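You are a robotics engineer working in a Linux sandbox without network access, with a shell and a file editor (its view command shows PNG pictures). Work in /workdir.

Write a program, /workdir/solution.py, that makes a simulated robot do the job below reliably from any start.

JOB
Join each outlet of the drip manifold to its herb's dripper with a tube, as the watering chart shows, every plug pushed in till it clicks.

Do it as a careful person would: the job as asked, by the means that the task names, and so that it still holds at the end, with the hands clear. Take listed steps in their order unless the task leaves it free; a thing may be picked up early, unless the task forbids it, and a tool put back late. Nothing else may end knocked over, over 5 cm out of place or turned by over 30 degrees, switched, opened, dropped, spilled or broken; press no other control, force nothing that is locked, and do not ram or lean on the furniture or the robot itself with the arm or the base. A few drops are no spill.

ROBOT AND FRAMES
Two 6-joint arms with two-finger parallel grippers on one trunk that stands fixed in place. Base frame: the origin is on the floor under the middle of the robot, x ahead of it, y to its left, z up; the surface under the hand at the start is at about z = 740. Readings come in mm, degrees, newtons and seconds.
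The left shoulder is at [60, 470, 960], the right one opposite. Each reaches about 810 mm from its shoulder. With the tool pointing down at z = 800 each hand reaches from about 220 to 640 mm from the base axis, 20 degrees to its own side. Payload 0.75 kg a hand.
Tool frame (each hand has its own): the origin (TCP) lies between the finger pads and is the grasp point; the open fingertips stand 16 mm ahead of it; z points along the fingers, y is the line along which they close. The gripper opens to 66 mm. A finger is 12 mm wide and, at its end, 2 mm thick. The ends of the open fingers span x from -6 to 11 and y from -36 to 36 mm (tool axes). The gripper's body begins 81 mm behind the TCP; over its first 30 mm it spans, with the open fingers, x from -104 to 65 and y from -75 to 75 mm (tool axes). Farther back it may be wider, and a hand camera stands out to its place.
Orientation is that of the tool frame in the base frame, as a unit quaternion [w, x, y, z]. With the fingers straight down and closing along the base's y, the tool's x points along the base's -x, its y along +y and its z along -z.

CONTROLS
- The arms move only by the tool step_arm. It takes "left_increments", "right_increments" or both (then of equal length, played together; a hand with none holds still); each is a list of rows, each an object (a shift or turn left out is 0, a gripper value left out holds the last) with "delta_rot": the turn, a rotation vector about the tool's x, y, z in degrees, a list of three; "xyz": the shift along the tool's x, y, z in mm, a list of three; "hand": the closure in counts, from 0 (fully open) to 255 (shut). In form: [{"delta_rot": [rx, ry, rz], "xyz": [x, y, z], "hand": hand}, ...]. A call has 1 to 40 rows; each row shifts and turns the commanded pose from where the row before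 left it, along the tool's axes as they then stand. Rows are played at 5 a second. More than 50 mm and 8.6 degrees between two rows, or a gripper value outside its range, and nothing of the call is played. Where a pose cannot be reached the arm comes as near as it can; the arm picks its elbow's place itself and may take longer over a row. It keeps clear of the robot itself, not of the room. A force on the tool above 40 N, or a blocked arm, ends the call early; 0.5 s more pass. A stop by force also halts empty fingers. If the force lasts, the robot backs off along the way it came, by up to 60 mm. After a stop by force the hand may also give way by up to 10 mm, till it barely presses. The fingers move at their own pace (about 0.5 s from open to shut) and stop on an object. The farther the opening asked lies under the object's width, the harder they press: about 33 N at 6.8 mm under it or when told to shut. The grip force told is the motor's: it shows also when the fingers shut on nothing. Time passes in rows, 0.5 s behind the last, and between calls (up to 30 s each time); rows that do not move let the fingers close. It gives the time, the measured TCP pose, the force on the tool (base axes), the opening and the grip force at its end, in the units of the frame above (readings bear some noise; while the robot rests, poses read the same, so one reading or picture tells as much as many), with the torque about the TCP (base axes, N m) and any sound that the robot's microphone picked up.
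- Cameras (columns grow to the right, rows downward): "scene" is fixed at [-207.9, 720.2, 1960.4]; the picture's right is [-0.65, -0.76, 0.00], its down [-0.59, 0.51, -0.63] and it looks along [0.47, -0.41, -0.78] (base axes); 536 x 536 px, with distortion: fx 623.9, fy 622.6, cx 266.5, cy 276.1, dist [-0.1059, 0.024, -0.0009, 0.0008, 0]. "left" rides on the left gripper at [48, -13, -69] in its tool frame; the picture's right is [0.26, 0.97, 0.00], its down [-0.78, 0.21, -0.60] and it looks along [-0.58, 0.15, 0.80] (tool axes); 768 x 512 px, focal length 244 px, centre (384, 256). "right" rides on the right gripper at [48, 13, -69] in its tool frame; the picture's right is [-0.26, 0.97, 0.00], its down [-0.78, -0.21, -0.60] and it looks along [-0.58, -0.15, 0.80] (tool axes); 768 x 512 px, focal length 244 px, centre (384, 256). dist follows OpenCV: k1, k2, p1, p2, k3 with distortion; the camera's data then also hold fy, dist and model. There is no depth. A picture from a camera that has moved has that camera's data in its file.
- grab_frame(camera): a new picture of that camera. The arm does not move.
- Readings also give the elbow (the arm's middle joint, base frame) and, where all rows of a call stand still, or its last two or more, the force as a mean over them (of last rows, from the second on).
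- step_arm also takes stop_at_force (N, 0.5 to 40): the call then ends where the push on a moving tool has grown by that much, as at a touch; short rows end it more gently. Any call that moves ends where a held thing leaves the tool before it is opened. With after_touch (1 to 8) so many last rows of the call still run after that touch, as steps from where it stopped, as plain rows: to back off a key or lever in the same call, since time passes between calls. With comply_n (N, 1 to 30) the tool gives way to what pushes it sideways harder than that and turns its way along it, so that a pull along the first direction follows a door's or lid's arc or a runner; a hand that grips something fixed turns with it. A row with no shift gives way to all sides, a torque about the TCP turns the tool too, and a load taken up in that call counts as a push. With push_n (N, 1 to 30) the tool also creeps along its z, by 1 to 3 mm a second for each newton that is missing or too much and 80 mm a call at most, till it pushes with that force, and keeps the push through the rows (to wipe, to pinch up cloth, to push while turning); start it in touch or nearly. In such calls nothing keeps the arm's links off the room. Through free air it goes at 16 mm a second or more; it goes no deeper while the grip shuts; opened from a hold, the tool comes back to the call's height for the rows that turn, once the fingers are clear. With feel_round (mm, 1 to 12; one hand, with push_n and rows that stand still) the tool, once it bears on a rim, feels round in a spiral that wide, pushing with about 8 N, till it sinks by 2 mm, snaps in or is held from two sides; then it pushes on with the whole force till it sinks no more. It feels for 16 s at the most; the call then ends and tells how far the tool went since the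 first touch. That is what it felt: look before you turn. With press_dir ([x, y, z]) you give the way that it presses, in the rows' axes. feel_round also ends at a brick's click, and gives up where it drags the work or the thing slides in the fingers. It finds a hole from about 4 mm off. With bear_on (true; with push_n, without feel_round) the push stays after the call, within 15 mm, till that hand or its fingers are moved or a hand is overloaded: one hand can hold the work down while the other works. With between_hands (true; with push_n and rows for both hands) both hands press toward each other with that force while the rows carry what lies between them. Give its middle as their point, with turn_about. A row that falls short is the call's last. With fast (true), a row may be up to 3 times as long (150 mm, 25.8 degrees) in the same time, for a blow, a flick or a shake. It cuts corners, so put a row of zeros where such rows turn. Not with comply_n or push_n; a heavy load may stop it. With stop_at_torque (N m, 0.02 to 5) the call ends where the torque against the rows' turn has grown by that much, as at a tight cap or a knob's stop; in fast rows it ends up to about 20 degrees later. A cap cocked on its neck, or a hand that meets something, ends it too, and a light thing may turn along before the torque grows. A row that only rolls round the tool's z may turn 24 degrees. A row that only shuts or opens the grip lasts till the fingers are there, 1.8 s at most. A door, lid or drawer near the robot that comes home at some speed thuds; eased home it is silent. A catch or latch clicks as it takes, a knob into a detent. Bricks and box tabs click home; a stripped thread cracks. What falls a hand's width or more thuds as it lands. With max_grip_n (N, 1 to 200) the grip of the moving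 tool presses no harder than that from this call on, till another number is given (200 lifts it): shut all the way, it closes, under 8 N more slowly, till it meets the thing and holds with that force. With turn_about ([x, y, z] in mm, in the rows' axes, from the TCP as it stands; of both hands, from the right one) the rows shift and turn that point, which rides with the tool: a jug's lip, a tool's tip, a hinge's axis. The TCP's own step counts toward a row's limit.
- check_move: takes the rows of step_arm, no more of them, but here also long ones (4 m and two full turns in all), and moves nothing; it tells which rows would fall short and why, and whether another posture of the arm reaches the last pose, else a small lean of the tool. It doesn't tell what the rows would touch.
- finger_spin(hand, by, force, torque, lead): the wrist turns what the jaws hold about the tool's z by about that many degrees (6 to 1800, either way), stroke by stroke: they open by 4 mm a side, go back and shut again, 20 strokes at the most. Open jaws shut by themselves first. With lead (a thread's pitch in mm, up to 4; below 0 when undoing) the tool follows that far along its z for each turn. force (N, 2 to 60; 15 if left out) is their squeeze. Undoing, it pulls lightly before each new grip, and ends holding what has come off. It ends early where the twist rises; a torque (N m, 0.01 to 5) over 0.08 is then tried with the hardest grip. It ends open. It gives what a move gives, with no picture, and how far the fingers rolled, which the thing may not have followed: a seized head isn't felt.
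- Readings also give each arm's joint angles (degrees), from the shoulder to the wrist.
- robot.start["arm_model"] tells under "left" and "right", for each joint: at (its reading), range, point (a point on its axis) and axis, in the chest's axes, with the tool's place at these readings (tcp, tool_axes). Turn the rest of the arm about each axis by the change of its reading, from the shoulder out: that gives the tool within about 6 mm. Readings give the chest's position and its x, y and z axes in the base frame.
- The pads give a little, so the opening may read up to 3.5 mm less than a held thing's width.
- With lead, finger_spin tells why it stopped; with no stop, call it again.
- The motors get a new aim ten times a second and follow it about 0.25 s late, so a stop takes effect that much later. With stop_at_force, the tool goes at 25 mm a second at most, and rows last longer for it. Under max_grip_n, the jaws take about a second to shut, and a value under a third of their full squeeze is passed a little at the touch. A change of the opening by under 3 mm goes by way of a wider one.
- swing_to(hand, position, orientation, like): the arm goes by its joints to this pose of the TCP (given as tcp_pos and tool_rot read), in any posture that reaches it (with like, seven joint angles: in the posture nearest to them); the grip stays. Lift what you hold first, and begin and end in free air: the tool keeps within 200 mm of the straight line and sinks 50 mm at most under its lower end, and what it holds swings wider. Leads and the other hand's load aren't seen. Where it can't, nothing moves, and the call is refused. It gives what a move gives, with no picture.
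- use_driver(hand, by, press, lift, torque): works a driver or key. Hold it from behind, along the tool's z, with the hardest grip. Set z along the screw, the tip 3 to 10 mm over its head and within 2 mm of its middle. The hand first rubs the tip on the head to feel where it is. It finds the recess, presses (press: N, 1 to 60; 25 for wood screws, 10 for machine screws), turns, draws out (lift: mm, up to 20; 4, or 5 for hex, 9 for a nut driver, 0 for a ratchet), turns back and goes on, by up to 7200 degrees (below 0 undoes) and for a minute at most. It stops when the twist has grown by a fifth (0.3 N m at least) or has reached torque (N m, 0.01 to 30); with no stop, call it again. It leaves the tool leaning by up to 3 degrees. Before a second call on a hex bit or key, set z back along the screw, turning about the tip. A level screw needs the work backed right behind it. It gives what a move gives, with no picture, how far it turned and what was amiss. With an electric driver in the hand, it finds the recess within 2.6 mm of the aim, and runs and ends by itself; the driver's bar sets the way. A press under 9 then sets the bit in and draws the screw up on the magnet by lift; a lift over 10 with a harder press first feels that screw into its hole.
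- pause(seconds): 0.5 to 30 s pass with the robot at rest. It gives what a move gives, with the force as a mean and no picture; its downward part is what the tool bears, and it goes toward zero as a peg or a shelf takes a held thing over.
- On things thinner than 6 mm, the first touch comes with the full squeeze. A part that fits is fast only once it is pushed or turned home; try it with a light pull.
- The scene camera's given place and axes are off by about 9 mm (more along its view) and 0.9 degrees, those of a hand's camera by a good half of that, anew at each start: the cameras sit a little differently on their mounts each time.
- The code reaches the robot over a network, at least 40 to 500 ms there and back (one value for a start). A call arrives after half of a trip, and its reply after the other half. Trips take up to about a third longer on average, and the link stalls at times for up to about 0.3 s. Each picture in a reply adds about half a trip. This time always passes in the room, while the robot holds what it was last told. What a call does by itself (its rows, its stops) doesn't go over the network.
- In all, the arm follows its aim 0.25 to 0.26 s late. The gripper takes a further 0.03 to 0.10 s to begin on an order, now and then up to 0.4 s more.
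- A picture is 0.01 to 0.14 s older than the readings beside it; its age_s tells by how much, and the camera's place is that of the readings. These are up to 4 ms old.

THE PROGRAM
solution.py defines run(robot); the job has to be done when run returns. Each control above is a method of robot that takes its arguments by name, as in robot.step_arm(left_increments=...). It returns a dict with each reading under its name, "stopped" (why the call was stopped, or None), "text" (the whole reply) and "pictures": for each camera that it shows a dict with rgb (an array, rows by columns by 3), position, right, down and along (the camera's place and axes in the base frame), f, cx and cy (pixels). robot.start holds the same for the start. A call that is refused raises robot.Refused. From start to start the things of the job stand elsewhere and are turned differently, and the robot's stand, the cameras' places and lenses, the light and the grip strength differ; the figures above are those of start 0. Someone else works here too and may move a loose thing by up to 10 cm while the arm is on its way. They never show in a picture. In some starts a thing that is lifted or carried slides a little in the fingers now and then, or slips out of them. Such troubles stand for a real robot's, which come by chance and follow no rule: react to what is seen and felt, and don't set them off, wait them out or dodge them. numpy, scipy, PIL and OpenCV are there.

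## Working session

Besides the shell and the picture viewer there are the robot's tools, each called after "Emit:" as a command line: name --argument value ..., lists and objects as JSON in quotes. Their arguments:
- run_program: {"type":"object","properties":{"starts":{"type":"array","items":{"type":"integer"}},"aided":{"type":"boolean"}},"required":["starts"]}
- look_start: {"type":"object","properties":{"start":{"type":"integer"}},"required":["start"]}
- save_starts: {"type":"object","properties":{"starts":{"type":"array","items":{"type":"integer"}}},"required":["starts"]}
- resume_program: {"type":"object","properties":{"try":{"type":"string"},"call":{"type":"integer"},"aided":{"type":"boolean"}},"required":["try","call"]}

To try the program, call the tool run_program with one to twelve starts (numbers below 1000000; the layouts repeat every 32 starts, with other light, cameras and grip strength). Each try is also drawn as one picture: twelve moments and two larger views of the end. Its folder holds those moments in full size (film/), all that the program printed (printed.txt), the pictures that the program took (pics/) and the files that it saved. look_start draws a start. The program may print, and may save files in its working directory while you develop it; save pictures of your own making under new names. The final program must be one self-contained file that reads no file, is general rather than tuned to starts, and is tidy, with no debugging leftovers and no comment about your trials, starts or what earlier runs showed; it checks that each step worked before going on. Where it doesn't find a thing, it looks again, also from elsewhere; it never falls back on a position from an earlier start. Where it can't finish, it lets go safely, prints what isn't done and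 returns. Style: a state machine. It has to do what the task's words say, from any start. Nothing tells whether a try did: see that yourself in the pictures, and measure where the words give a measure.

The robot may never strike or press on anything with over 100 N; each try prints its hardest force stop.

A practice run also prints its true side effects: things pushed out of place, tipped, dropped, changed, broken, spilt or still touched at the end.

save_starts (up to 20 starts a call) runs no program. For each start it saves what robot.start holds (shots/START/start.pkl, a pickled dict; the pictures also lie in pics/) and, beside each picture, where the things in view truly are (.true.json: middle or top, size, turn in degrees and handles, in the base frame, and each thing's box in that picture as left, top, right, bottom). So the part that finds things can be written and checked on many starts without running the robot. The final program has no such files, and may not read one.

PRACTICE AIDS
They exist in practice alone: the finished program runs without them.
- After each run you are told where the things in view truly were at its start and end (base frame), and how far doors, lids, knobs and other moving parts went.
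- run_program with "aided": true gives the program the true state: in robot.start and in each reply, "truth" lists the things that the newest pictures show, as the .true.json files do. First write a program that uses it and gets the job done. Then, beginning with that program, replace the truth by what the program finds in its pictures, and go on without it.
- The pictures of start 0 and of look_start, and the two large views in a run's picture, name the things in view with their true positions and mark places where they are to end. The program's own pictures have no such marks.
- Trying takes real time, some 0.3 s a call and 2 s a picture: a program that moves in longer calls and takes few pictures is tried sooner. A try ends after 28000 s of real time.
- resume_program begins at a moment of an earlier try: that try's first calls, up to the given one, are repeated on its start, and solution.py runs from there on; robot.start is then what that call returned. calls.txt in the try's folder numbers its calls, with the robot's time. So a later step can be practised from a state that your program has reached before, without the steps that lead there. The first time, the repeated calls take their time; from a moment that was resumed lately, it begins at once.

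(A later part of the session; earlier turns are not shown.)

```bash
cd /workdir/dev; wc -l src/*.py; cat mk.sh; cat src/a_head.py src/b_arm.py
```

```text
   82 src/a_head.py
  245 src/b_arm.py
  148 src/c_picture.py
  180 src/d_sockets.py
  283 src/e_plugs.py
  106 src/f_chart.py
  186 src/g_tubes.py
   70 src/h_rows.py
  205 src/k_poses.py
  446 src/m_job.py
   98 src/z_dev.py
 2049 total
#!/bin/bash
# mk.sh [final | RUN CALL]
cd /workdir
if [ "$1" = final ]; then cat dev/src/[a-y]_*.py > solution.py
else cat dev/src/[a-z]_*.py > solution.py; [ -n "$1" ] && sed -i "s/^RESUME = None/RESUME = ('$1', $2)/" solution.py; fi
python -m py_compile solution.py && wc -l solution.py
"""Joins each outlet of the drip manifold to its herb's dripper, as the chart shows.

The hands share the work on a tube. One picks it up at one end and lets the other plug hang,
where the second hand takes it. That plug goes into the dripper while the other end is held
up; then the left hand pushes the other plug into the outlet.

Lengths are in mm, angles in degrees, forces in newtons; places are in the base frame.
"""
from dataclasses import dataclass, field, replace
from enum import Enum, auto
from itertools import combinations, product

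import cv2
import numpy as np
from scipy.optimize import least_squares, linear_sum_assignment, minimize
from scipy.spatial.distance import cdist
from scipy.spatial.transform import Rotation

TABLE_Z = 740.0
UP = np.array([0.0, 0.0, 1.0])


class Setback(Exception):
    """A step did not have the result that it should have had."""


class Tangle(Setback):
    """A hand has more than one tube."""


# ---------------------------------------------------------------------------------- geometry

def unit(vector):
    vector = np.asarray(vector, float)
    return vector / np.linalg.norm(vector, axis=-1, keepdims=True)


def norm(vector):
    return float(np.linalg.norm(vector))


def turn(rotation_vector):
    return cv2.Rodrigues(np.radians(np.asarray(rotation_vector, float)))[0]


def turn_of(matrix):
    return np.degrees(Rotation.from_matrix(matrix).as_rotvec())


def about_y(angle):
    c, s = np.cos(np.radians(angle)), np.sin(np.radians(angle))
    return np.array([[c, 0, s], [0, 1, 0], [-s, 0, c]])


def about_z(angle):
    c, s = np.cos(np.radians(angle)), np.sin(np.radians(angle))
    return np.array([[c, -s, 0], [s, c, 0], [0, 0, 1]])


def heading(azimuth):
    return about_z(azimuth)[:, 0]


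def azimuth_of(vector):
    return float(np.degrees(np.arctan2(vector[1], vector[0])))


def angle_between(a, b):
    return float(np.degrees(np.arccos(np.clip(unit(a) @ unit(b), -1, 1))))


def aligning(a, b):
    """The smallest rotation that takes direction a to direction b."""
    axis = np.cross(a, b)
    return turn(axis / max(norm(axis), 1e-9) * angle_between(a, b))


def pointing(azimuth, pitch):
    """Tool axes: the fingers are raised by pitch from straight down, the camera below them."""
    return about_z(azimuth) @ about_y(-pitch) @ np.diag([-1.0, 1.0, -1.0])


# -------------------------------------------------------------------------------------- arms

UPPER_ARM, ELBOW_OFFSET, FOREARM, HAND = 305.9, 11.31, 300.0, 199.8
JOINT_LOW = np.array([-170, -100, 5, -165, 5, -167.0])
JOINT_HIGH = np.array([170, 67, 170, 165, 119, 167.0])
DEAD_BAND = np.array([0.27, 0.66, 0.38, 0.15, 0.15, 0.15])
FINGER_TIP, PAD_MIDDLE, FULL_OPENING = 16.0, 2.5, 66.0
LEAST_WRIST_BEND, MOST_WRIST_ROLL = 14.0, 145.0
TUBE_OPENING, PLUG_OPENING = (1.2, 6.0), (10.0, 14.5)


class Arm:
    """One arm with its hand and camera.

    joints is what the motors read, offsets what they are off by, and aim what they were last
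    told; position and axes are the best knowledge of the true tool pose. load is the pose, in
    the tool frame, of the plug that is held: by itself (by_plug) or by the tube behind it.
    """

    def __init__(self, robot, side):
        self.robot, self.side, self.partner = robot, side, None
        self.sign = 1 if side == "left" else -1
        self.shoulder = np.array([60.0, 470.0 * self.sign, 960.0])
        self.offsets = np.zeros(6)
        self.tool_shift = np.zeros(3)
        self.colour_gains = np.ones(3, np.float32)
        self.load, self.by_plug, self.clicked = None, False, False
        position, axes = self.take_readings(robot.start)
        self.aim = self.joints.copy()
        camera = robot.start["pictures"][side]
        self.told_mount = (axes.T @ (np.array(camera["position"]) - position),
                           axes.T @ camera_axes(camera))
        self.mount = self.told_mount

    def forward(self, joints):
        waist = about_z(joints[0])
        forearm = waist @ about_y(joints[1] + joints[2])
        axes = forearm @ about_z(joints[3]) @ about_y(joints[4]) @ about_z(joints[5])
        elbow = self.shoulder + UPPER_ARM * (waist @ about_y(joints[1] + ELBOW_OFFSET))[:, 2]
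        return elbow + FOREARM * forearm[:, 2] + HAND * axes[:, 2], axes

    def true_pose(self, joints):
        position, axes = self.forward(joints + self.offsets)
        return position + axes @ self.tool_shift, axes

    def solution(self, position, axes):
        """The joint readings at which the tool truly has this pose, or None.

        The wrist is always bent the same way, since the arm cannot be led through its straight posture.
        """
        wrist = position - axes @ (self.tool_shift + [0, 0, HAND]) - self.shoulder
        span = norm(wrist)
        if not 150 < span < UPPER_ARM + FOREARM - 4:
            return None
        lean = np.degrees(np.arctan2(np.hypot(wrist[0], wrist[1]), wrist[2]))
        upper, fore = (np.degrees(np.arccos((a * a + span * span - b * b) / (2 * a * span)))
                       for a, b in ((UPPER_ARM, FOREARM), (FOREARM, UPPER_ARM)))
        rest = (about_z(azimuth_of(wrist)) @ about_y(lean + fore)).T @ axes
        joints = np.array([azimuth_of(wrist), lean - upper - ELBOW_OFFSET, upper + fore + ELBOW_OFFSET,
                           azimuth_of(rest[:, 2]), angle_between(rest[:, 2], UP),
                           azimuth_of([-rest[2, 0], rest[2, 1]])]) - self.offsets
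        return joints if (joints > JOINT_LOW).all() and (joints < JOINT_HIGH).all() else None

    def reaches(self, position, axes):
        return self.solution(position, axes) is not None

    def reaches_easily(self, position, axes):
        """Whether the wrist also has room to move on from this pose."""
        joints = self.solution(position, axes)
        return joints is not None and joints[4] > LEAST_WRIST_BEND and abs(joints[3]) < MOST_WRIST_ROLL

    def eased(self, position, axes):
        """The nearest pose in easy reach: with the fingers lowered or raised, or nearer the shoulder."""
        level, inward = unit(np.cross(UP, position - self.shoulder)), unit(self.shoulder - position)
        for dip, back in sorted(product((0, 8, 16, 24, 32, 45, -10, -20), range(0, 121, 15)),
                                key=lambda change: abs(change[0]) + change[1]):
            pose = position + back * inward, turn(dip * level) @ axes
            if self.reaches_easily(*pose):
                return pose
        raise Setback(f"the {self.side} arm does not get near {np.round(position)}")

    def route(self, start, position, axes):
        """Joint readings that lead to this pose: the wrist turns evenly, the tool's point goes straight."""
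        goal, first = self.solution(position, axes), self.true_pose(start)[0]
        if goal is None:
            raise Setback(f"the {self.side} arm does not reach {np.round(position)}")
        count = int(max(norm(position - first) / 70, np.abs(goal - start).max() / 25)) + 1
        way = []
        for share in np.arange(1, count) / count:
            joints = start + share * (goal - start)
            for _ in range(3):
                rates = self.jacobian(joints)[:3, :3]
                miss = first + share * (position - first) - self.true_pose(joints)[0]
                joints[:3] += np.linalg.solve(rates.T @ rates + 0.3 * np.eye(3), rates.T @ miss)
            way.append(np.clip(joints, JOINT_LOW, JOINT_HIGH))
        return way + [goal]

    def jacobian(self, joints):
        """Shift and turn of the tool for a degree of each joint."""
        position, axes = self.forward(joints)
        columns = []
        for step in 0.01 * np.eye(6):
            moved, turned = self.forward(joints + step)
            spin = turned @ axes.T
            columns.append(np.r_[moved - position,
                                 np.degrees([spin[2, 1], spin[0, 2], spin[1, 0]])])
        return np.array(columns).T / 0.01

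    def _matched(self, joints, position, axes):
        """The coarse joint readings, trimmed to agree with the finer pose reading."""
        model_position, model_axes = self.forward(joints)
        miss = np.r_[position - model_position, turn_of(axes @ model_axes.T)]
        weight = np.array([5, 5, 5, 12, 12, 12.0])
        system = np.vstack([self.jacobian(joints) * weight[:, None], 3 * np.eye(6)])
        return joints + np.linalg.lstsq(system, np.r_[miss * weight, np.zeros(6)], rcond=None)[0]

    def take_readings(self, reply):
        w, x, y, z = reply[self.side + "_tool_rot"]
        axes = Rotation.from_quat([x, y, z, w]).as_matrix()
        position = np.array(reply[self.side + "_tcp_pos"], float)
        joints = np.delete(np.array(reply[self.side + "_joint angles"], float), 2)
        joints *= [self.sign * -1, 1, 1, self.sign * -1, 1, self.sign * -1]
        self.joints = self._matched(joints, position, axes)
        self.opening = float(reply[self.side + "_gripper_width"])
        return position, axes

    @property
    def position(self):
        return self.true_pose(self.joints)[0]

    @property
    def axes(self):
        return self.true_pose(self.joints)[1]

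    @property
    def pose(self):
        return self.true_pose(self.joints)

    def look(self):
        camera = self.robot.grab_frame(camera=self.side)["pictures"][self.side]
        axes = camera_axes(camera) @ self.told_mount[1].T
        position = np.array(camera["position"]) - axes @ self.told_mount[0]
        self.joints = self._matched(self.joints, position, axes)
        return Picture(self, camera)

    def rows_through(self, way):
        poses = [self.forward(joints) for joints in way]
        return [{"xyz": (axes.T @ (next_position - position)).tolist(),
                 "delta_rot": turn_of(axes.T @ next_axes).tolist()}
                for (position, axes), (next_position, next_axes) in zip(poses, poses[1:])]

    def row_counts(self, way, step):
        """How many rows it takes to get to each point of the way."""
        counts, pieces = [0], 4
        for start, goal in zip(way, way[1:]):
            sizes = [max(norm(row["xyz"]) / step, norm(row["delta_rot"]) / 6.5)
                     for row in self.rows_through(np.linspace(start, goal, pieces + 1))]
            counts.append(counts[-1] + max(pieces * max(sizes), np.abs(goal - start).max() / 10, 0.01))
        return counts

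    def move(self, *poses, **options):
        return travel(*({self: pose} for pose in poses), **options)

    def settle(self, position, axes, tolerance, step=15):
        """Moves to a pose and makes up for what friction leaves over; gives the miss that remains."""
        for _ in range(4):
            self.move((position, axes), step=step)
            miss = norm((self.position - position) * [1, 1, 0.6])
            if miss < tolerance:
                break
        return miss

    def relax(self):
        """Stops pressing on what the hand touches."""
        play({self: self.rows_through([self.aim, self.joints])})
        self.aim = self.joints.copy()

    def open_to(self, opening):
        self.load = None
        play({self: [{"hand": round(255 * (1 - opening / FULL_OPENING))}]})

    def rest(self, seconds):
        reply = self.robot.pause(seconds=seconds)
        self.take_readings(reply)
        self.partner.take_readings(reply)

    @property
    def holds(self):
        """Whether the fingers are still as far apart as the load needs."""
        low, high = PLUG_OPENING if self.by_plug else TUBE_OPENING
        return self.load is not None and low < self.opening < high


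def play(rows, **options):
    """Plays rows on one or both arms; a stop or a push leaves the aims where the arms are."""
    first_arm = next(iter(rows))
    for first in range(0, max(map(len, rows.values())), 40):
        reply = first_arm.robot.step_arm(**{arm.side + "_increments": own[first:first + 40]
                                            for arm, own in rows.items()}, **options)
        first_arm.take_readings(reply)
        first_arm.partner.take_readings(reply)
        first_arm.clicked |= "snap" in str(reply.get("heard"))
        if reply["stopped"] or "push_n" in options:
            for arm in rows:
                arm.aim = arm.joints.copy()
            break
    return reply


def travel(*legs, step=40, touching=False, **options):
    """Moves through the legs, each of which gives a tool pose for the arms that move in it.

    Each joint is aimed beyond its goal by what friction holds it back. What it misses all the
    same corrects the aim, unless the hand is meant to end up touching something.
    """
    arms = {arm for leg in legs for arm in leg}
    aims = {arm: arm.aim for arm in arms}
    goals = {arm: arm.joints for arm in arms}
    gains = {arm: np.zeros(6) for arm in arms}
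    rows = {arm: [] for arm in arms}
    for leg in legs:
        ways = {arm: [aims[arm]] for arm in arms}
        for arm, pose in leg.items():
            for joints in arm.route(goals[arm], *pose):
                goals[arm], change = joints, joints - goals[arm]
                aims[arm] = np.where(np.abs(change) > 0.1, joints + DEAD_BAND * np.sign(change), aims[arm])
                gains[arm] = np.maximum(gains[arm], np.interp(np.abs(change), (0.1, 0.11, 5), (0, 0.7, 1)))
                ways[arm].append(aims[arm])
        counts = {arm: arm.row_counts(ways[arm], step) for arm in arms}
        total = int(max(own[-1] for own in counts.values())) + 1
        for arm in arms:
            moments = np.linspace(0, counts[arm][-1], total + 1)
            rows[arm] += arm.rows_through(np.transpose([np.interp(moments, counts[arm], joint)
                                                        for joint in np.transpose(ways[arm])]))
    for arm in arms:
        arm.aim = aims[arm]
    reply = play(rows, **options)
    if reply["stopped"] and not touching:
        raise Setback(f"a move was stopped: {reply['stopped']}")
    if not touching:
        for arm in arms:
            arm.aim = arm.aim + gains[arm] * (arm.joints - goals[arm])
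    return reply
```

```bash
cd /workdir/dev; cat src/k_poses.py
```

```text
# ------------------------------------------------------------------------------------- poses

# A view is the place of the hand, and the azimuth and pitch of its fingers.
TABLE_VIEWS = {"left": [((380, 420, 1000), -15, 2), ((490, 420, 1000), -15, 10)],
               "right": [((380, -250, 1000), 15, 2), ((490, -250, 1000), 15, 10)]}
MIDDLE_VIEWS = {"left": [((335, 130, 1020), -20, -2), ((430, 190, 1030), -35, 10)],
                "right": [((335, -20, 1020), 20, -2), ((430, -50, 1030), 35, 10)]}
ROW_VIEWS = {"left": [((470, 250, 930), -65, 35), ((410, 120, 980), -15, 16), ((440, 110, 960), -15, 40)],
             "right": [((470, -120, 930), 65, 35), ((390, 20, 950), 35, 28), ((430, 50, 960), 25, 50)]}
LABEL_VIEWS = {"left": ((370, 130, 890), -15, 55), "right": ((370, 10, 890), 15, 55)}
CHART_VIEW = ((380, 0, 960), 8, 72)
VIEW_SHIFTS = ((0, 0, 0), (-30, 35, 20), (25, -35, 25), (-45, -20, 45))


def variant(choices, attempt):
    return choices[attempt % len(choices)]


def view_pose(view, shift=(0, 0, 0)):
    place, azimuth, pitch = view
    return np.add(place, shift, dtype=float), pointing(azimuth, pitch)


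def inward_pose(arm, place, azimuth, pitch):
    """The hand at this place, turned by azimuth toward the other hand's side."""
    return arm.eased(np.array(place, float), pointing(-arm.sign * azimuth, pitch))


def shifted(pose, shift):
    return pose[0] + shift, pose[1]


def upright(grip, middle, azimuth, pitch=None):
    """The tool pose that has the held plug at this place: upright, unless a pitch is given."""
    axes = pointing(azimuth, grip.pitch if pitch is None else pitch)
    return middle - axes @ grip.middle, axes


def first_with_room(arm, poses, partner_pose=None):
    for pose in poses:
        if has_room(arm, pose, arm.opening, partner_pose):
            return pose
    raise Setback(f"the {arm.side} hand has no room for the next step")


def escort_pose(arm, partner_pose):
    """A pose that keeps the held end high, and the tube slack, while the other hand has this one."""
    azimuth = azimuth_of(partner_pose[0] - arm.shoulder)
    spans = (((120, 170), (160, 150), (200, 120), (240, 100)) if arm.by_plug else
             ((115, 220), (160, 205), (195, 185), (230, 160), (260, 120)))
    return first_with_room(arm, ((partner_pose[0] + rise * UP - back * heading(azimuth), pointing(azimuth, pitch))
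                                 for back, rise in spans
                                 for pitch in ((25, 35, 45, 15) if arm.by_plug else (45, 55, 65, 35, 25))),
                           partner_pose)


def side_by_side(lower, upper):
    """A leg that ends with both hands before the manifold, where they can pass each other."""
    return {lower: inward_pose(lower, (330, 125 * lower.sign, 1030), 45, 35),
            upper: inward_pose(upper, (310, 95 * upper.sign, 1170), 45, 35)}


def park(arm):
    """Takes the empty hand back, up and out to its own side."""
    home = inward_pose(arm, (340, 50 + 300 * arm.sign, 1030), 15, 15)
    if norm(arm.position - home[0]) > 30:
        back = shifted(arm.pose, -70 * arm.axes[:, 2])
        raised = shifted(back, max(950 - back[0][2], 0) * UP)
        arm.move(*(arm.eased(*pose) for pose in (back, raised) if pose[0][2] < 1100), home)


# ---------------------------------------------------------------------- taking over in the air

GRIP_PITCHES, TUBE_PITCH, TAKING_OPENING = (57, 50, 65, 44, 72), 85, 44.0
FAR_AZIMUTHS, NEAR_AZIMUTHS = np.array([25, 10, 40, -5, 55, 70]), np.array([85, 78, 92, 70])


def plug_grip(pitch):
    """A plug in the tool frame, held well, that stands upright at this pitch."""
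    axis = about_y(pitch) @ UP
    return Plug(GRIP_POINT + 4.5 * axis, axis)


def tube_grip():
    """A plug in the tool frame when the fingers are about to shut on its tube."""
    axis = about_y(TUBE_PITCH) @ UP
    return Plug(GRIP_POINT + [0, 0, 3] + BEST_TAIL * axis, axis)


def pose_facing(arm, middle, azimuths, gap):
    """A pose from which the camera sees a hanging plug, with the fingers this far short of it."""
    return first_with_room(arm, (upright(plug_grip(pitch), middle - gap * heading(azimuth), azimuth)
                                 for pitch in (57, 45, 33) for azimuth in azimuths))


def taking_pose(plug, gap, grip, azimuth, share):
    """The pose this far short of gripping a hanging plug, which follows a share of its sideways lean."""
    side, tail = heading(azimuth + 90), (grip.middle - GRIP_POINT) @ grip.axis
    tilt = aligning(-UP, plug.axis - (1 - share) * (plug.axis @ side) * side)
    axes = tilt @ pointing(azimuth, grip.pitch)
    return plug.along(-tail) - gap * tilt @ heading(azimuth) - axes @ grip.along(-tail), axes


def way_to_take(arm, plug, grips, azimuths):
    """The grip, azimuth and share with which the hand best gets at the hanging plug."""
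    shares = 0.7, 1, 0.3
    for ranks in sorted(np.ndindex(len(grips), len(azimuths), len(shares)), key=lambda r: 2 * r[0] + r[1] + r[2] / 2):
        way = [choices[rank] for choices, rank in zip((grips, azimuths, shares), ranks)]
        if all(has_room(arm, taking_pose(plug, gap, *way), TAKING_OPENING) for gap in (-5, 30)):
            return way
    raise Setback(f"the {arm.side} hand does not get at the hanging plug")


def take_plug(arm, side_view, grips, azimuths):
    """Closes in on a hanging plug, watching it all the way, and grips it."""
    plug = side_view[1]
    for gaps in ((60, 25), (0,), (0,), (0,), (0,)):
        grip, azimuth, share = way_to_take(arm, plug, grips, azimuths)
        grips, azimuths = sorted(grips, key=lambda other: other is not grip), azimuth + np.array([0, 10, -10])
        arm.move(*(arm.eased(*taking_pose(plug, gap, grip, azimuth, share)) for gap in gaps), step=15)
        plug = merged([side_view, sight_plug(arm, plug, 30)])
        own = plug.seen_from(*arm.pose)
        if gaps[-1]:
            arm.open_to(TAKING_OPENING)
        elif norm((own.middle - grip.middle) * [1, 0.5, 1]) < 3 and abs(own.pitch - grip.pitch) < 6:
            break
    else:
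        raise Setback("the plug does not come between the fingers")
    arm.open_to(0)
    arm.load, arm.by_plug = plug_in_hand(arm.look(), own.between_pads()), True
    if not arm.holds:
        raise Setback("the fingers have not shut on the plug")


def take_tube(arm, plug, azimuths):
    """Grips the tube a little above this plug; where the fingers miss it, they feel farther and nearer."""
    way = way_to_take(arm, plug, [tube_grip()], azimuths)
    arm.move(arm.eased(*taking_pose(plug, 60, *way)), step=25)
    for gap in (0, -10, 10):
        arm.open_to(TAKING_OPENING)
        arm.move(taking_pose(plug, gap, *way), step=15)
        arm.open_to(0)
        arm.load, arm.by_plug = hanging_by_tube(BEST_TAIL), False
        if arm.holds:
            return
    raise Setback("the fingers have not shut on the tube")


# ---------------------------------------------------------------------------------- plugging in

STEM_TIP, IN_THE_HOLE = PLUG_LENGTH / 2 + STEM_LENGTH, 2.5


def approach(arm, grip, row, number):
    """The azimuth at which the hand best pushes a plug, gripped like this, home; or None."""
    seat = row.sockets()[number] + SEAT_HEIGHT * UP
    lowest_finger_point = (finger_outline(0, 1)[0] - grip.middle) @ grip.axis
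    if row.pitches[0] < grip.pitch < row.pitches[1] and lowest_finger_point < SEAT_HEIGHT - 0.5:
        for slant in row.slants:
            azimuth = row.azimuth + 90 - arm.sign * slant
            if all(arm.reaches_easily(*upright(grip, seat + shift, azimuth))
                   for shift in (10 * heading(azimuth), 25 * UP)):
                return azimuth
    return None


def pose_over(arm, top, azimuth, height, pitch=None):
    """The pose that has the stem's tip this high over a socket's top."""
    return upright(arm.load, top + (STEM_TIP + height) * UP, azimuth, pitch)


def set_stem_on(arm, top, azimuth):
    """Lowers the stem onto this place, correcting the aim on the way; tells if it went into a hole."""
    def tip():
        return arm.load.carried_by(*arm.pose).along(STEM_TIP) - top

    for tolerance in (1.8, 2.5, 3.5):
        for height in (12, 7, 3):
            arm.move(pose_over(arm, top, azimuth, height), step=6)
        if norm(tip()[:2]) < tolerance:
            arm.move(pose_over(arm, top, azimuth, -4), step=3, touching=True)
            return tip()[2] < -IN_THE_HOLE
    raise Setback("the plug does not come to rest over its socket")


def push_home(arm, top, azimuth):
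    """Gets the stem into the socket's hole and pushes till the plug clicks.

    The soft arm also pushes outward when told to push down, so it is told to push a little inward.
    """
    def push(direction, **options):
        if not arm.clicked:
            play({arm: [{}] * 8}, press_dir=(arm.axes.T @ unit(direction)).tolist(), **options)

    arm.clicked = False
    if not any(set_stem_on(arm, top + ahead * heading(azimuth), azimuth) for ahead in (0, -2.5, 2.5)):
        push(-UP, push_n=15, feel_round=6)
    for force in (16, 24):
        push(0.4 * unit((arm.shoulder - top) * [1, 1, 0]) - UP, push_n=force)
    if not arm.clicked:
        arm.load.quality = 0
        arm.move(pose_over(arm, top, azimuth, 25), step=10)
        raise Setback("the plug has not clicked")
```

```bash
cd /workdir/dev; head -c 29000 src/m_job.py
```

```text
# --------------------------------------------------------------------------------------- job

MOST_SETBACKS, MOST_REPEATS, MOST_CHECKS = 20, 3, 3
DRIPPER_ORDER = (3, 4, 5, 2, 1, 0)
SOCKET_LOOKS = ((0, 0, 0), (-60, 0, 25), (10, 25, 20), (10, -25, 20))
PLUG_LOOKS = ((0, 0, 35), (0, 45, 65), (0, -45, 85), (-30, 0, -15))
HANGINGS = ((75, 0), (60, -20), (90, 15), (45, -35))


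class State(Enum):
    SURVEY = auto()
    CHOOSE = auto()
    FETCH = auto()
    PRESENT = auto()
    TAKE = auto()
    SWAP = auto()
    CARRY = auto()
    INSERT = auto()
    RECOVER = auto()
    LET_GO = auto()
    CHECK = auto()
    DONE = auto()


class Job:
    """The state machine. Each state's method does its step, checks it and gives the next state.

    links gives the dripper of each outlet, and outlet is the one that is being worked on.
    setbacks counts what has gone wrong with it, repeats what has since the last step ahead.
    """

    def __init__(self, robot):
        self.robot = robot
        self.arms = self.left, self.right = Arm(robot, "left"), Arm(robot, "right")
        self.left.partner, self.right.partner = self.right, self.left
        self.rows = self.outlets, self.drippers = outlet_row(), dripper_row()
        self.links, self.chart_stand = {}, None
        self.outlet, self.hanging = None, None
        self.setbacks = self.repeats = self.checks = 0
        self.abandoned, self.failed_picks = set(), []

    def run(self, state=State.SURVEY):
        while state is not State.DONE:
            state = self.advance(state)
        self.report()

    def advance(self, state):
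        try:
            return getattr(self, state.name.lower())()
        except (Setback, self.robot.Refused) as setback:
            print(f"{state.name}: {setback}")
            self.setbacks += 1
            self.repeats += 1
            if self.setbacks > MOST_SETBACKS + 3:
                return State.DONE
            return State.LET_GO if self.setbacks >= MOST_SETBACKS or isinstance(setback, Tangle) else State.RECOVER

    def report(self):
        if not self.links:
            print("Not done: the chart and the sockets were not made out, so no tube is plugged in.")
        for outlet, dripper in sorted(self.links.items()):
            if outlet not in self.outlets.taken or dripper not in self.drippers.taken:
                print(f"Not done: outlet {outlet + 1} is not joined to its dripper.")

    # ---- where the work on the present tube stands

    @property
    def open_ends(self):
        """Hand, row and number for each of the tube's sockets that is still to be plugged, in order."""
        dripper = self.links[self.outlet]
        ends = (self.right if dripper >= 3 else self.left, self.drippers, dripper), (self.left, self.outlets, self.outlet)
        return [(arm, row, number) for arm, row, number in ends if number not in row.taken]

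    @property
    def half_done(self):
        return len(self.open_ends) == 1

    @property
    def inserter(self):
        return self.open_ends[0][0]

    @property
    def loaded(self):
        return [arm for arm in self.arms if arm.holds]

    def socket_for(self, arm):
        """The next socket that this hand plugs; None if it only has to hold the tube."""
        return next(((row, number) for owner, row, number in self.open_ends if owner is arm), None)

    def suits(self, arm, load, by_plug):
        """Whether the hand can do its share with this hold."""
        if self.socket_for(arm) is None:
            return not by_plug and load.middle[0] - PAD_MIDDLE < LONGEST_GOOD_TAIL
        return by_plug and approach(arm, load, *self.socket_for(arm)) is not None

    def is_ready(self, arm):
        return arm.holds and self.suits(arm, arm.load, arm.by_plug)

    def inserting_azimuth(self):
        arm, row, number = self.open_ends[0]
        if not self.is_ready(arm):
            raise Setback(f"the plug does not get to its {row.name} as it sits in the {arm.side} hand")
        return approach(arm, arm.load, row, number)

    def next_step(self):
        """The step that follows from what is plugged in and what the hands hold."""
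        if not self.links:
            return State.SURVEY
        if self.outlet is None or not self.open_ends:
            return State.CHOOSE
        if not self.loaded:
            return State.FETCH
        if self.half_done:
            return State.CARRY if self.is_ready(self.inserter) else State.PRESENT
        if len(self.loaded) == 1:
            return State.PRESENT
        return State.CARRY if all(map(self.is_ready, self.arms)) else State.SWAP

    def require_hold(self, *arms):
        for arm in arms:
            if not arm.holds:
                raise Setback(f"the {'plug' if arm.by_plug else 'tube'} has slipped from the {arm.side} hand")

    # ---- the states, each with its helpers

    def survey(self):
        """Calibrates the hands on the sockets, and reads the chart and the labels."""
        shift = variant(VIEW_SHIFTS, self.setbacks)
        pictures, labels = {arm: [] for arm in self.arms}, []
        for arm in self.arms:
            arm.offsets, arm.tool_shift = np.zeros(6), np.zeros(3)
        play({arm: [{"hand": 0}] for arm in self.arms})
        for index in range(2):
            travel({arm: view_pose(TABLE_VIEWS[arm.side][index], shift) for arm in self.arms})
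            for arm in self.arms:
                pictures[arm].append(arm.look())
        for arm in (self.right, self.left):
            calibrate_colours(arm, pictures[arm])
            for view in ROW_VIEWS[arm.side]:
                arm.move(arm.eased(*view_pose(view, shift)))
                pictures[arm].append(arm.look())
            arm.move(arm.eased(*view_pose(LABEL_VIEWS[arm.side], shift)))
            labels.append(arm.look())
            if arm is self.right:
                arm.move(arm.eased(*view_pose(CHART_VIEW, shift)))
                chart = arm.look()
            park(arm)
            calibrate_mount(arm, pictures[arm] + labels[-1:])
        calibrate_joints(self.arms, *self.rows, pictures[self.right] + pictures[self.left])
        for picture in labels + [chart]:
            picture.place()
        self.chart_stand = find_chart(chart)
        self.links = match_labels(chart_words(chart, self.chart_stand), labels, self.drippers)
        return State.CHOOSE

    def choose(self):
        """Picks the next link. Each hand works outward from the middle, so no tube is in its way."""
        outlet_of = {dripper: outlet for outlet, dripper in self.links.items()}
        for dripper in DRIPPER_ORDER:
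            self.outlet = outlet_of[dripper]
            if self.open_ends and self.outlet not in self.abandoned:
                self.setbacks = self.repeats = 0
                return self.next_step()
        self.outlet = None
        return State.CHECK if self.checks < MOST_CHECKS else State.DONE

    def drawback(self, arm, pick):
        """What speaks against a pick beyond its own cost: extra steps, failures there, the wrong tube."""
        suited = self.suits(arm, pick.load(pick.pose(0)), pick.by_plug)
        failures = sum(norm(pick.point - point) < 20 for point in self.failed_picks)
        if not self.half_done:
            return 2 * (not suited) + 2.5 * failures + max(pick.point[0] - 400, 0) / 400
        away = norm(pick.plug.middle[:2] - self.drippers.sockets()[self.links[self.outlet], :2])
        if away > 330 or pick.by_plug != (arm is self.inserter):
            return np.inf
        return 3 * (not suited) + 2.5 * failures + abs(pick.plug.middle[1] - self.outlets.middle[1]) / 25

    def best_pick(self, picture, earlier=None, reach=np.inf):
        """The best way to grip a loose tube in the picture, or None; it keeps close to an earlier one."""
        obstacles = Obstacles(self.rows, self.chart_stand)
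        seated = [picture.project(row.sockets()[n] + SEAT_HEIGHT * UP) for row in self.rows for n in row.taken]
        picks = [pick for plug in plugs_on_table(picture, earlier and earlier.plug.middle, reach)
                 if obstacles.clearance(plug.middle[None]) > 3
                 and all(norm(picture.project(plug.middle) - pixel) > 12 for pixel in seated)
                 for pick in ways_to_pick(picture, plug)]
        for pick in picks:
            pick.cost += self.drawback(picture.arm, pick)
            if earlier:
                pick.cost += norm(pick.point - earlier.point) / 20 + norm(turn_of(pick.axes.T @ earlier.axes)) / 20
        return next((pick for pick in sorted(picks, key=lambda pick: pick.cost)
                     if pick.cost < np.inf and can_pick(picture.arm, pick, obstacles)), None)

    def search(self):
        """The hand that has found a loose tube, and its way to grip it. It grows less choosy with each look."""
        helper = self.inserter.partner
        places = [(helper, TABLE_VIEWS), (helper, MIDDLE_VIEWS), (self.inserter, TABLE_VIEWS), (self.inserter, MIDDLE_VIEWS)]
        if self.half_done:
            places = [(self.inserter, MIDDLE_VIEWS), (helper, MIDDLE_VIEWS)]
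        found = []
        for looks, (arm, view) in enumerate((arm, view) for arm, views in places for view in views[arm.side]):
            park(arm.partner)
            arm.open_to(FULL_OPENING)
            arm.move(arm.eased(*view_pose(view, variant(VIEW_SHIFTS, self.repeats))))
            pick = self.best_pick(arm.look())
            found = sorted(found + [(arm, pick)] * bool(pick), key=lambda entry: entry[1].cost)
            if found and found[0][1].cost < 1 + 3 * min(looks, 1) + looks:
                break
        if not found:
            raise Setback("no tube is found that can be gripped")
        return found[0]

    def fetch(self):
        """A hand grips a tube, by a plug or a little behind it, and lifts it."""
        arm, pick = self.search()
        park(arm.partner)
        for gap, reach in ((90, 60), (30, 12)):
            if gap > 50 or pick.tail < LONGEST_GOOD_TAIL:
                arm.move(arm.eased(*pick.viewing_pose(gap)))
                picture = arm.look()
                closer = self.best_pick(picture, pick, reach)
                if closer is None and is_gone(picture, pick.plug):
                    raise Setback("the tube is not where it was")
                pick = closer or pick
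        self.failed_picks.append(pick.point)
        shut_on(arm, pick)
        if not arm.holds:
            raise Setback("the fingers have not shut on one tube")
        lift = [pick.pose(40), arm.eased(*shifted(pick.pose(0), [-20, 0, 150 if self.half_done else 200]))]
        if not self.half_done:
            lift.append(inward_pose(arm, (330, pick.point[1], 1170), 25, 10 if pick.by_plug else 30))
        arm.move(*lift, step=30)
        self.require_hold(arm)
        self.failed_picks.pop()
        self.repeats = 0
        if pick.by_plug:
            arm.load = plug_in_hand(arm.look(), arm.load)
        return self.next_step()

    def present(self):
        """The hand that has the tube holds the next plug where the other hand can take over.

        That is the plug at the far end, or the near one once the far one is plugged in.
        """
        giver = self.loaded[0]
        if self.half_done:
            outlet, dripper = self.outlets.sockets()[self.outlet], self.drippers.sockets()[self.links[self.outlet]]
            place = np.array([outlet[0] - 80, min(0.65 * dripper[1] + 0.35 * outlet[1], 190), 905])
            pitch = min(giver.load.pitch, TUBE_PITCH) - variant((0, 12, -8, 20), self.repeats)
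            pose = first_with_room(giver, (upright(giver.load, place + [0, giver.sign * aside, 0], azimuth, pitch)
                                           for aside in (0, 30, 60) for azimuth in -giver.sign * NEAR_AZIMUTHS))
            giver.move(giver.eased(*shifted(pose, 90 * UP)), pose, step=25)
            self.hanging = Plug(giver.load.carried_by(*pose).middle, -UP)
        else:
            azimuth, change = variant(HANGINGS, self.repeats)
            pitch, drop = (20, 250) if giver.by_plug else (np.interp(giver.load.middle[0], (70, 110), (40, 20)), 220)
            pose = inward_pose(giver, (325, 65 * giver.sign, 1195), azimuth, pitch + change)
            giver.move(pose, step=30)
            self.hanging = Plug(pose[0] + 66 * heading(-giver.sign * azimuth) - drop * UP, -UP)
        self.require_hold(giver)
        return State.TAKE

    def hanging_plug(self, arm, azimuths):
        """The presented plug as the free hand finds it; the one right under the other hand is not meant."""
        giver = arm.partner
        top = np.inf if self.half_done else giver.position[2] - max(100, 0.8 * giver.load.middle[0] + 30)
        for shift in PLUG_LOOKS:
            arm.move(pose_facing(arm, self.hanging.middle + about_z(azimuths[0]) @ shift, azimuths, 110))
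            self.require_hold(giver)
            picture = arm.look()
            plugs = [plug for plug in plugs_in_air(picture, self.hanging, 70 if self.half_done else 140)
                     if 860 < plug.middle[2] < top]
            sights = [plug.middle - picture.position for plug in plugs if plug.quality > 0.6]
            if not self.half_done and any(angle_between(*pair) > 6 for pair in combinations(sights, 2)):
                raise Tangle("two tubes hang from the hand")
            if plugs:
                return plugs[0]
        raise Setback("no hanging plug is found")

    def take(self):
        """The free hand grips the presented plug, which it has seen from two sides, or the tube above it."""
        giver = self.loaded[0]
        arm = giver.partner
        azimuths = -arm.sign * (NEAR_AZIMUTHS if self.half_done else FAR_AZIMUTHS)
        if self.half_done and giver.by_plug:
            take_tube(arm, giver.load.carried_by(*giver.pose), azimuths)
        else:
            sides = azimuths[0] + arm.sign * np.array([15, 5, -5] if self.half_done else [40, 30, -40])
            arm.open_to(FULL_OPENING)
            plug = self.hanging_plug(arm, sides)
            arm.move(pose_facing(arm, plug.middle, sides, 60), step=25)
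            side_view = sight_still_plug(arm, Plug(plug.middle, unit(2 * plug.axis - UP)), 80)
            if self.socket_for(arm):
                grips = [grip for grip in map(plug_grip, GRIP_PITCHES) if self.suits(arm, grip, True)]
                take_plug(arm, side_view, grips, azimuths)
            else:
                arm.move(pose_facing(arm, side_view[1].middle, azimuths, 40), step=25)
                take_tube(arm, merged([side_view, sight_plug(arm, side_view[1], 30)]), azimuths)
        if not self.is_ready(arm):
            arm.load = None
            raise Setback("the plug sits badly between the fingers")
        if self.half_done:
            giver.open_to(36)
            park(giver)
        else:
            arm.move(arm.eased(*shifted(arm.pose, [0, 60 * arm.sign, 0])), step=25)
        self.repeats = 0
        return self.next_step()

    def way_to_socket(self):
        """Places from the front of the table to near the next socket, round the tubes that are plugged in."""
        arm, row, number = self.open_ends[0]
        top, front = row.sockets()[number], self.outlets.middle[0] - 75
        if row is self.outlets:
            return [np.array([front, top[1], 905]), top + 90 * UP - 30 * heading(row.azimuth + 90)]
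        near = top + 75 * UP - 45 * heading(row.azimuth + 90 - arm.sign * row.slants[0])
        taken = [each.sockets()[n][1] for each in self.rows for n in each.taken]
        aside = arm.sign * max(arm.sign * y + 60 for y in taken + [top[1] - 20 * arm.sign])
        return [np.array([front, aside, 950]), np.array([near[0], aside, 925]), near]

    def lead_through(self, places, azimuth, pitch):
        """The inserter takes its plug through these places; a hand that holds the other end comes along."""
        arm, escort, legs = self.inserter, self.inserter.partner, []
        for place in places:
            pose = arm.eased(*upright(arm.load, place, azimuth, pitch))
            legs.append({arm: pose, escort: escort_pose(escort, pose)} if escort.holds else {arm: pose})
        if escort.holds and escort.position[2] < arm.position[2]:
            legs.insert(0, side_by_side(arm, escort))
        travel(*legs, step=25)

    def swap(self):
        """A hand whose hold does not suit lets go, so that its end hangs from the other hand."""
        if self.inserter.position[0] > self.outlets.middle[0]:
            self.lead_through(self.way_to_socket()[::-1], azimuth_of(self.inserter.axes[:, 2]), 45)
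        other, keeper = sorted(self.arms, key=lambda arm: (self.is_ready(arm), arm is not self.inserter))
        travel(side_by_side(keeper, other), side_by_side(other, keeper), step=25)
        self.require_hold(keeper)
        other.open_to(TAKING_OPENING)
        park(other)
        return State.PRESENT

    def carry(self):
        """The plug is brought to where the camera has a good view of its socket."""
        arm, row, _ = self.open_ends[0]
        azimuth, way = self.inserting_azimuth(), self.way_to_socket()
        if self.half_done:
            park(arm.partner)
        if norm((arm.position - way[-1])[:2]) < 80 and arm.position[2] < way[-1][2] + 50:
            way = way[-1:]
        way[-1] = way[-1] + about_z(azimuth) @ variant(SOCKET_LOOKS, self.repeats)
        carriers = self.loaded
        self.lead_through(way, azimuth, 38 if row is self.outlets else min(arm.load.pitch, 55))
        self.require_hold(*carriers)
        return State.INSERT

    def insert(self):
        """The hand pushes its plug into the socket till it clicks, and lets go."""
        arm, row, number = self.open_ends[0]
        pictures, top = [arm.look()], row.sockets()[number]
        arm.load = plug_in_hand(pictures[0], arm.load)
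        if row is self.outlets:
            follow_manifold(pictures[0], row)
            if norm(row.sockets()[number] - top) > 25:
                raise Setback("the manifold has been moved")
        top, azimuth = row.sockets()[number], self.inserting_azimuth()
        arm.move(arm.eased(*pose_over(arm, top - 10 * heading(azimuth), azimuth, 28, min(arm.load.pitch, 55))), step=15)
        pictures.append(arm.look())
        self.require_hold(arm)
        arm.load = plug_in_hand(pictures[-1], arm.load)
        azimuth = self.inserting_azimuth()
        push_home(arm, socket_top(pictures, row, top, 10), azimuth)
        row.taken.add(number)
        self.repeats = 0
        arm.open_to(row.finger_room)
        clear = shifted(arm.pose, 12 * UP - 40 * heading(azimuth))
        arm.move(arm.eased(*clear), step=10)
        arm.move(arm.eased(*shifted(clear, 40 * UP - 60 * heading(azimuth))))
        return self.next_step()

    def park_empty_hands(self):
        for arm in self.arms:
            if not arm.holds:
                arm.open_to(max(arm.opening, 27))
                park(arm)

    def recover(self):
        """Hands without a hold get out of the way. A step that keeps failing is begun with a new grip."""
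        self.left.rest(1)
        self.park_empty_hands()
        state = self.next_step()
        if self.repeats <= MOST_REPEATS:
            return state
        self.repeats = 0
        if state is State.CARRY:
            return State.PRESENT if self.half_done else State.SWAP
        return State.LET_GO

    def lay_down(self, arm):
        """Lays a free tube out on the hand's own side, or the end of a plugged one before the manifold."""
        if self.half_done:
            x, y = self.outlets.middle[0] - 100, self.outlets.middle[1] + 40 * arm.sign
            way = [((x, y, 940), 60, 20), ((x, y, 815), 80, 0)]
        else:
            y = self.drippers.middle[1] + 320 * arm.sign
            way = [((330, y, 1150), 25, 30), ((520, y, 980), 15, 25), ((335, y, 805), 15, 0)]
        arm.move(*(inward_pose(arm, *stop) for stop in way), step=25)

    def let_go(self):
        """Lays down what the hands hold, to begin this tube anew or to leave it undone."""
        try:
            self.park_empty_hands()
            if len(self.loaded) == 2:
                self.swap()
            for arm in self.loaded:
                self.lay_down(arm)
        finally:
            for arm in self.loaded:
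                arm.open_to(30)
        self.park_empty_hands()
        if self.setbacks >= MOST_SETBACKS:
            if self.outlet is None:
                return State.DONE
            self.abandoned.add(self.outlet)
            self.outlet = None
        return self.next_step()

    def check(self):
        """Looks whether a socket has come free again, and leaves the hands clear."""
        self.checks += 1
        x, y = self.outlets.middle
        pictures = []
        for arm in self.arms:
            park(arm.partner)
            arm.open_to(FULL_OPENING)
            arm.move(inward_pose(arm, (x - 115, y + 70 * arm.sign, 950), 20, 30))
            pictures.append(arm.look())
        park(self.right)
        freed = [(row, number) for row in self.rows for picture in pictures
                 for number, _ in sightings(picture, row, 5)
                 if number in row.taken and not any(sits_in(each, row.sockets()[number]) for each in pictures)]
        for row, number in freed:
            row.taken.discard(number)
        return State.CHOOSE if freed else State.DONE


def run(robot):
    Job(robot).run()
```

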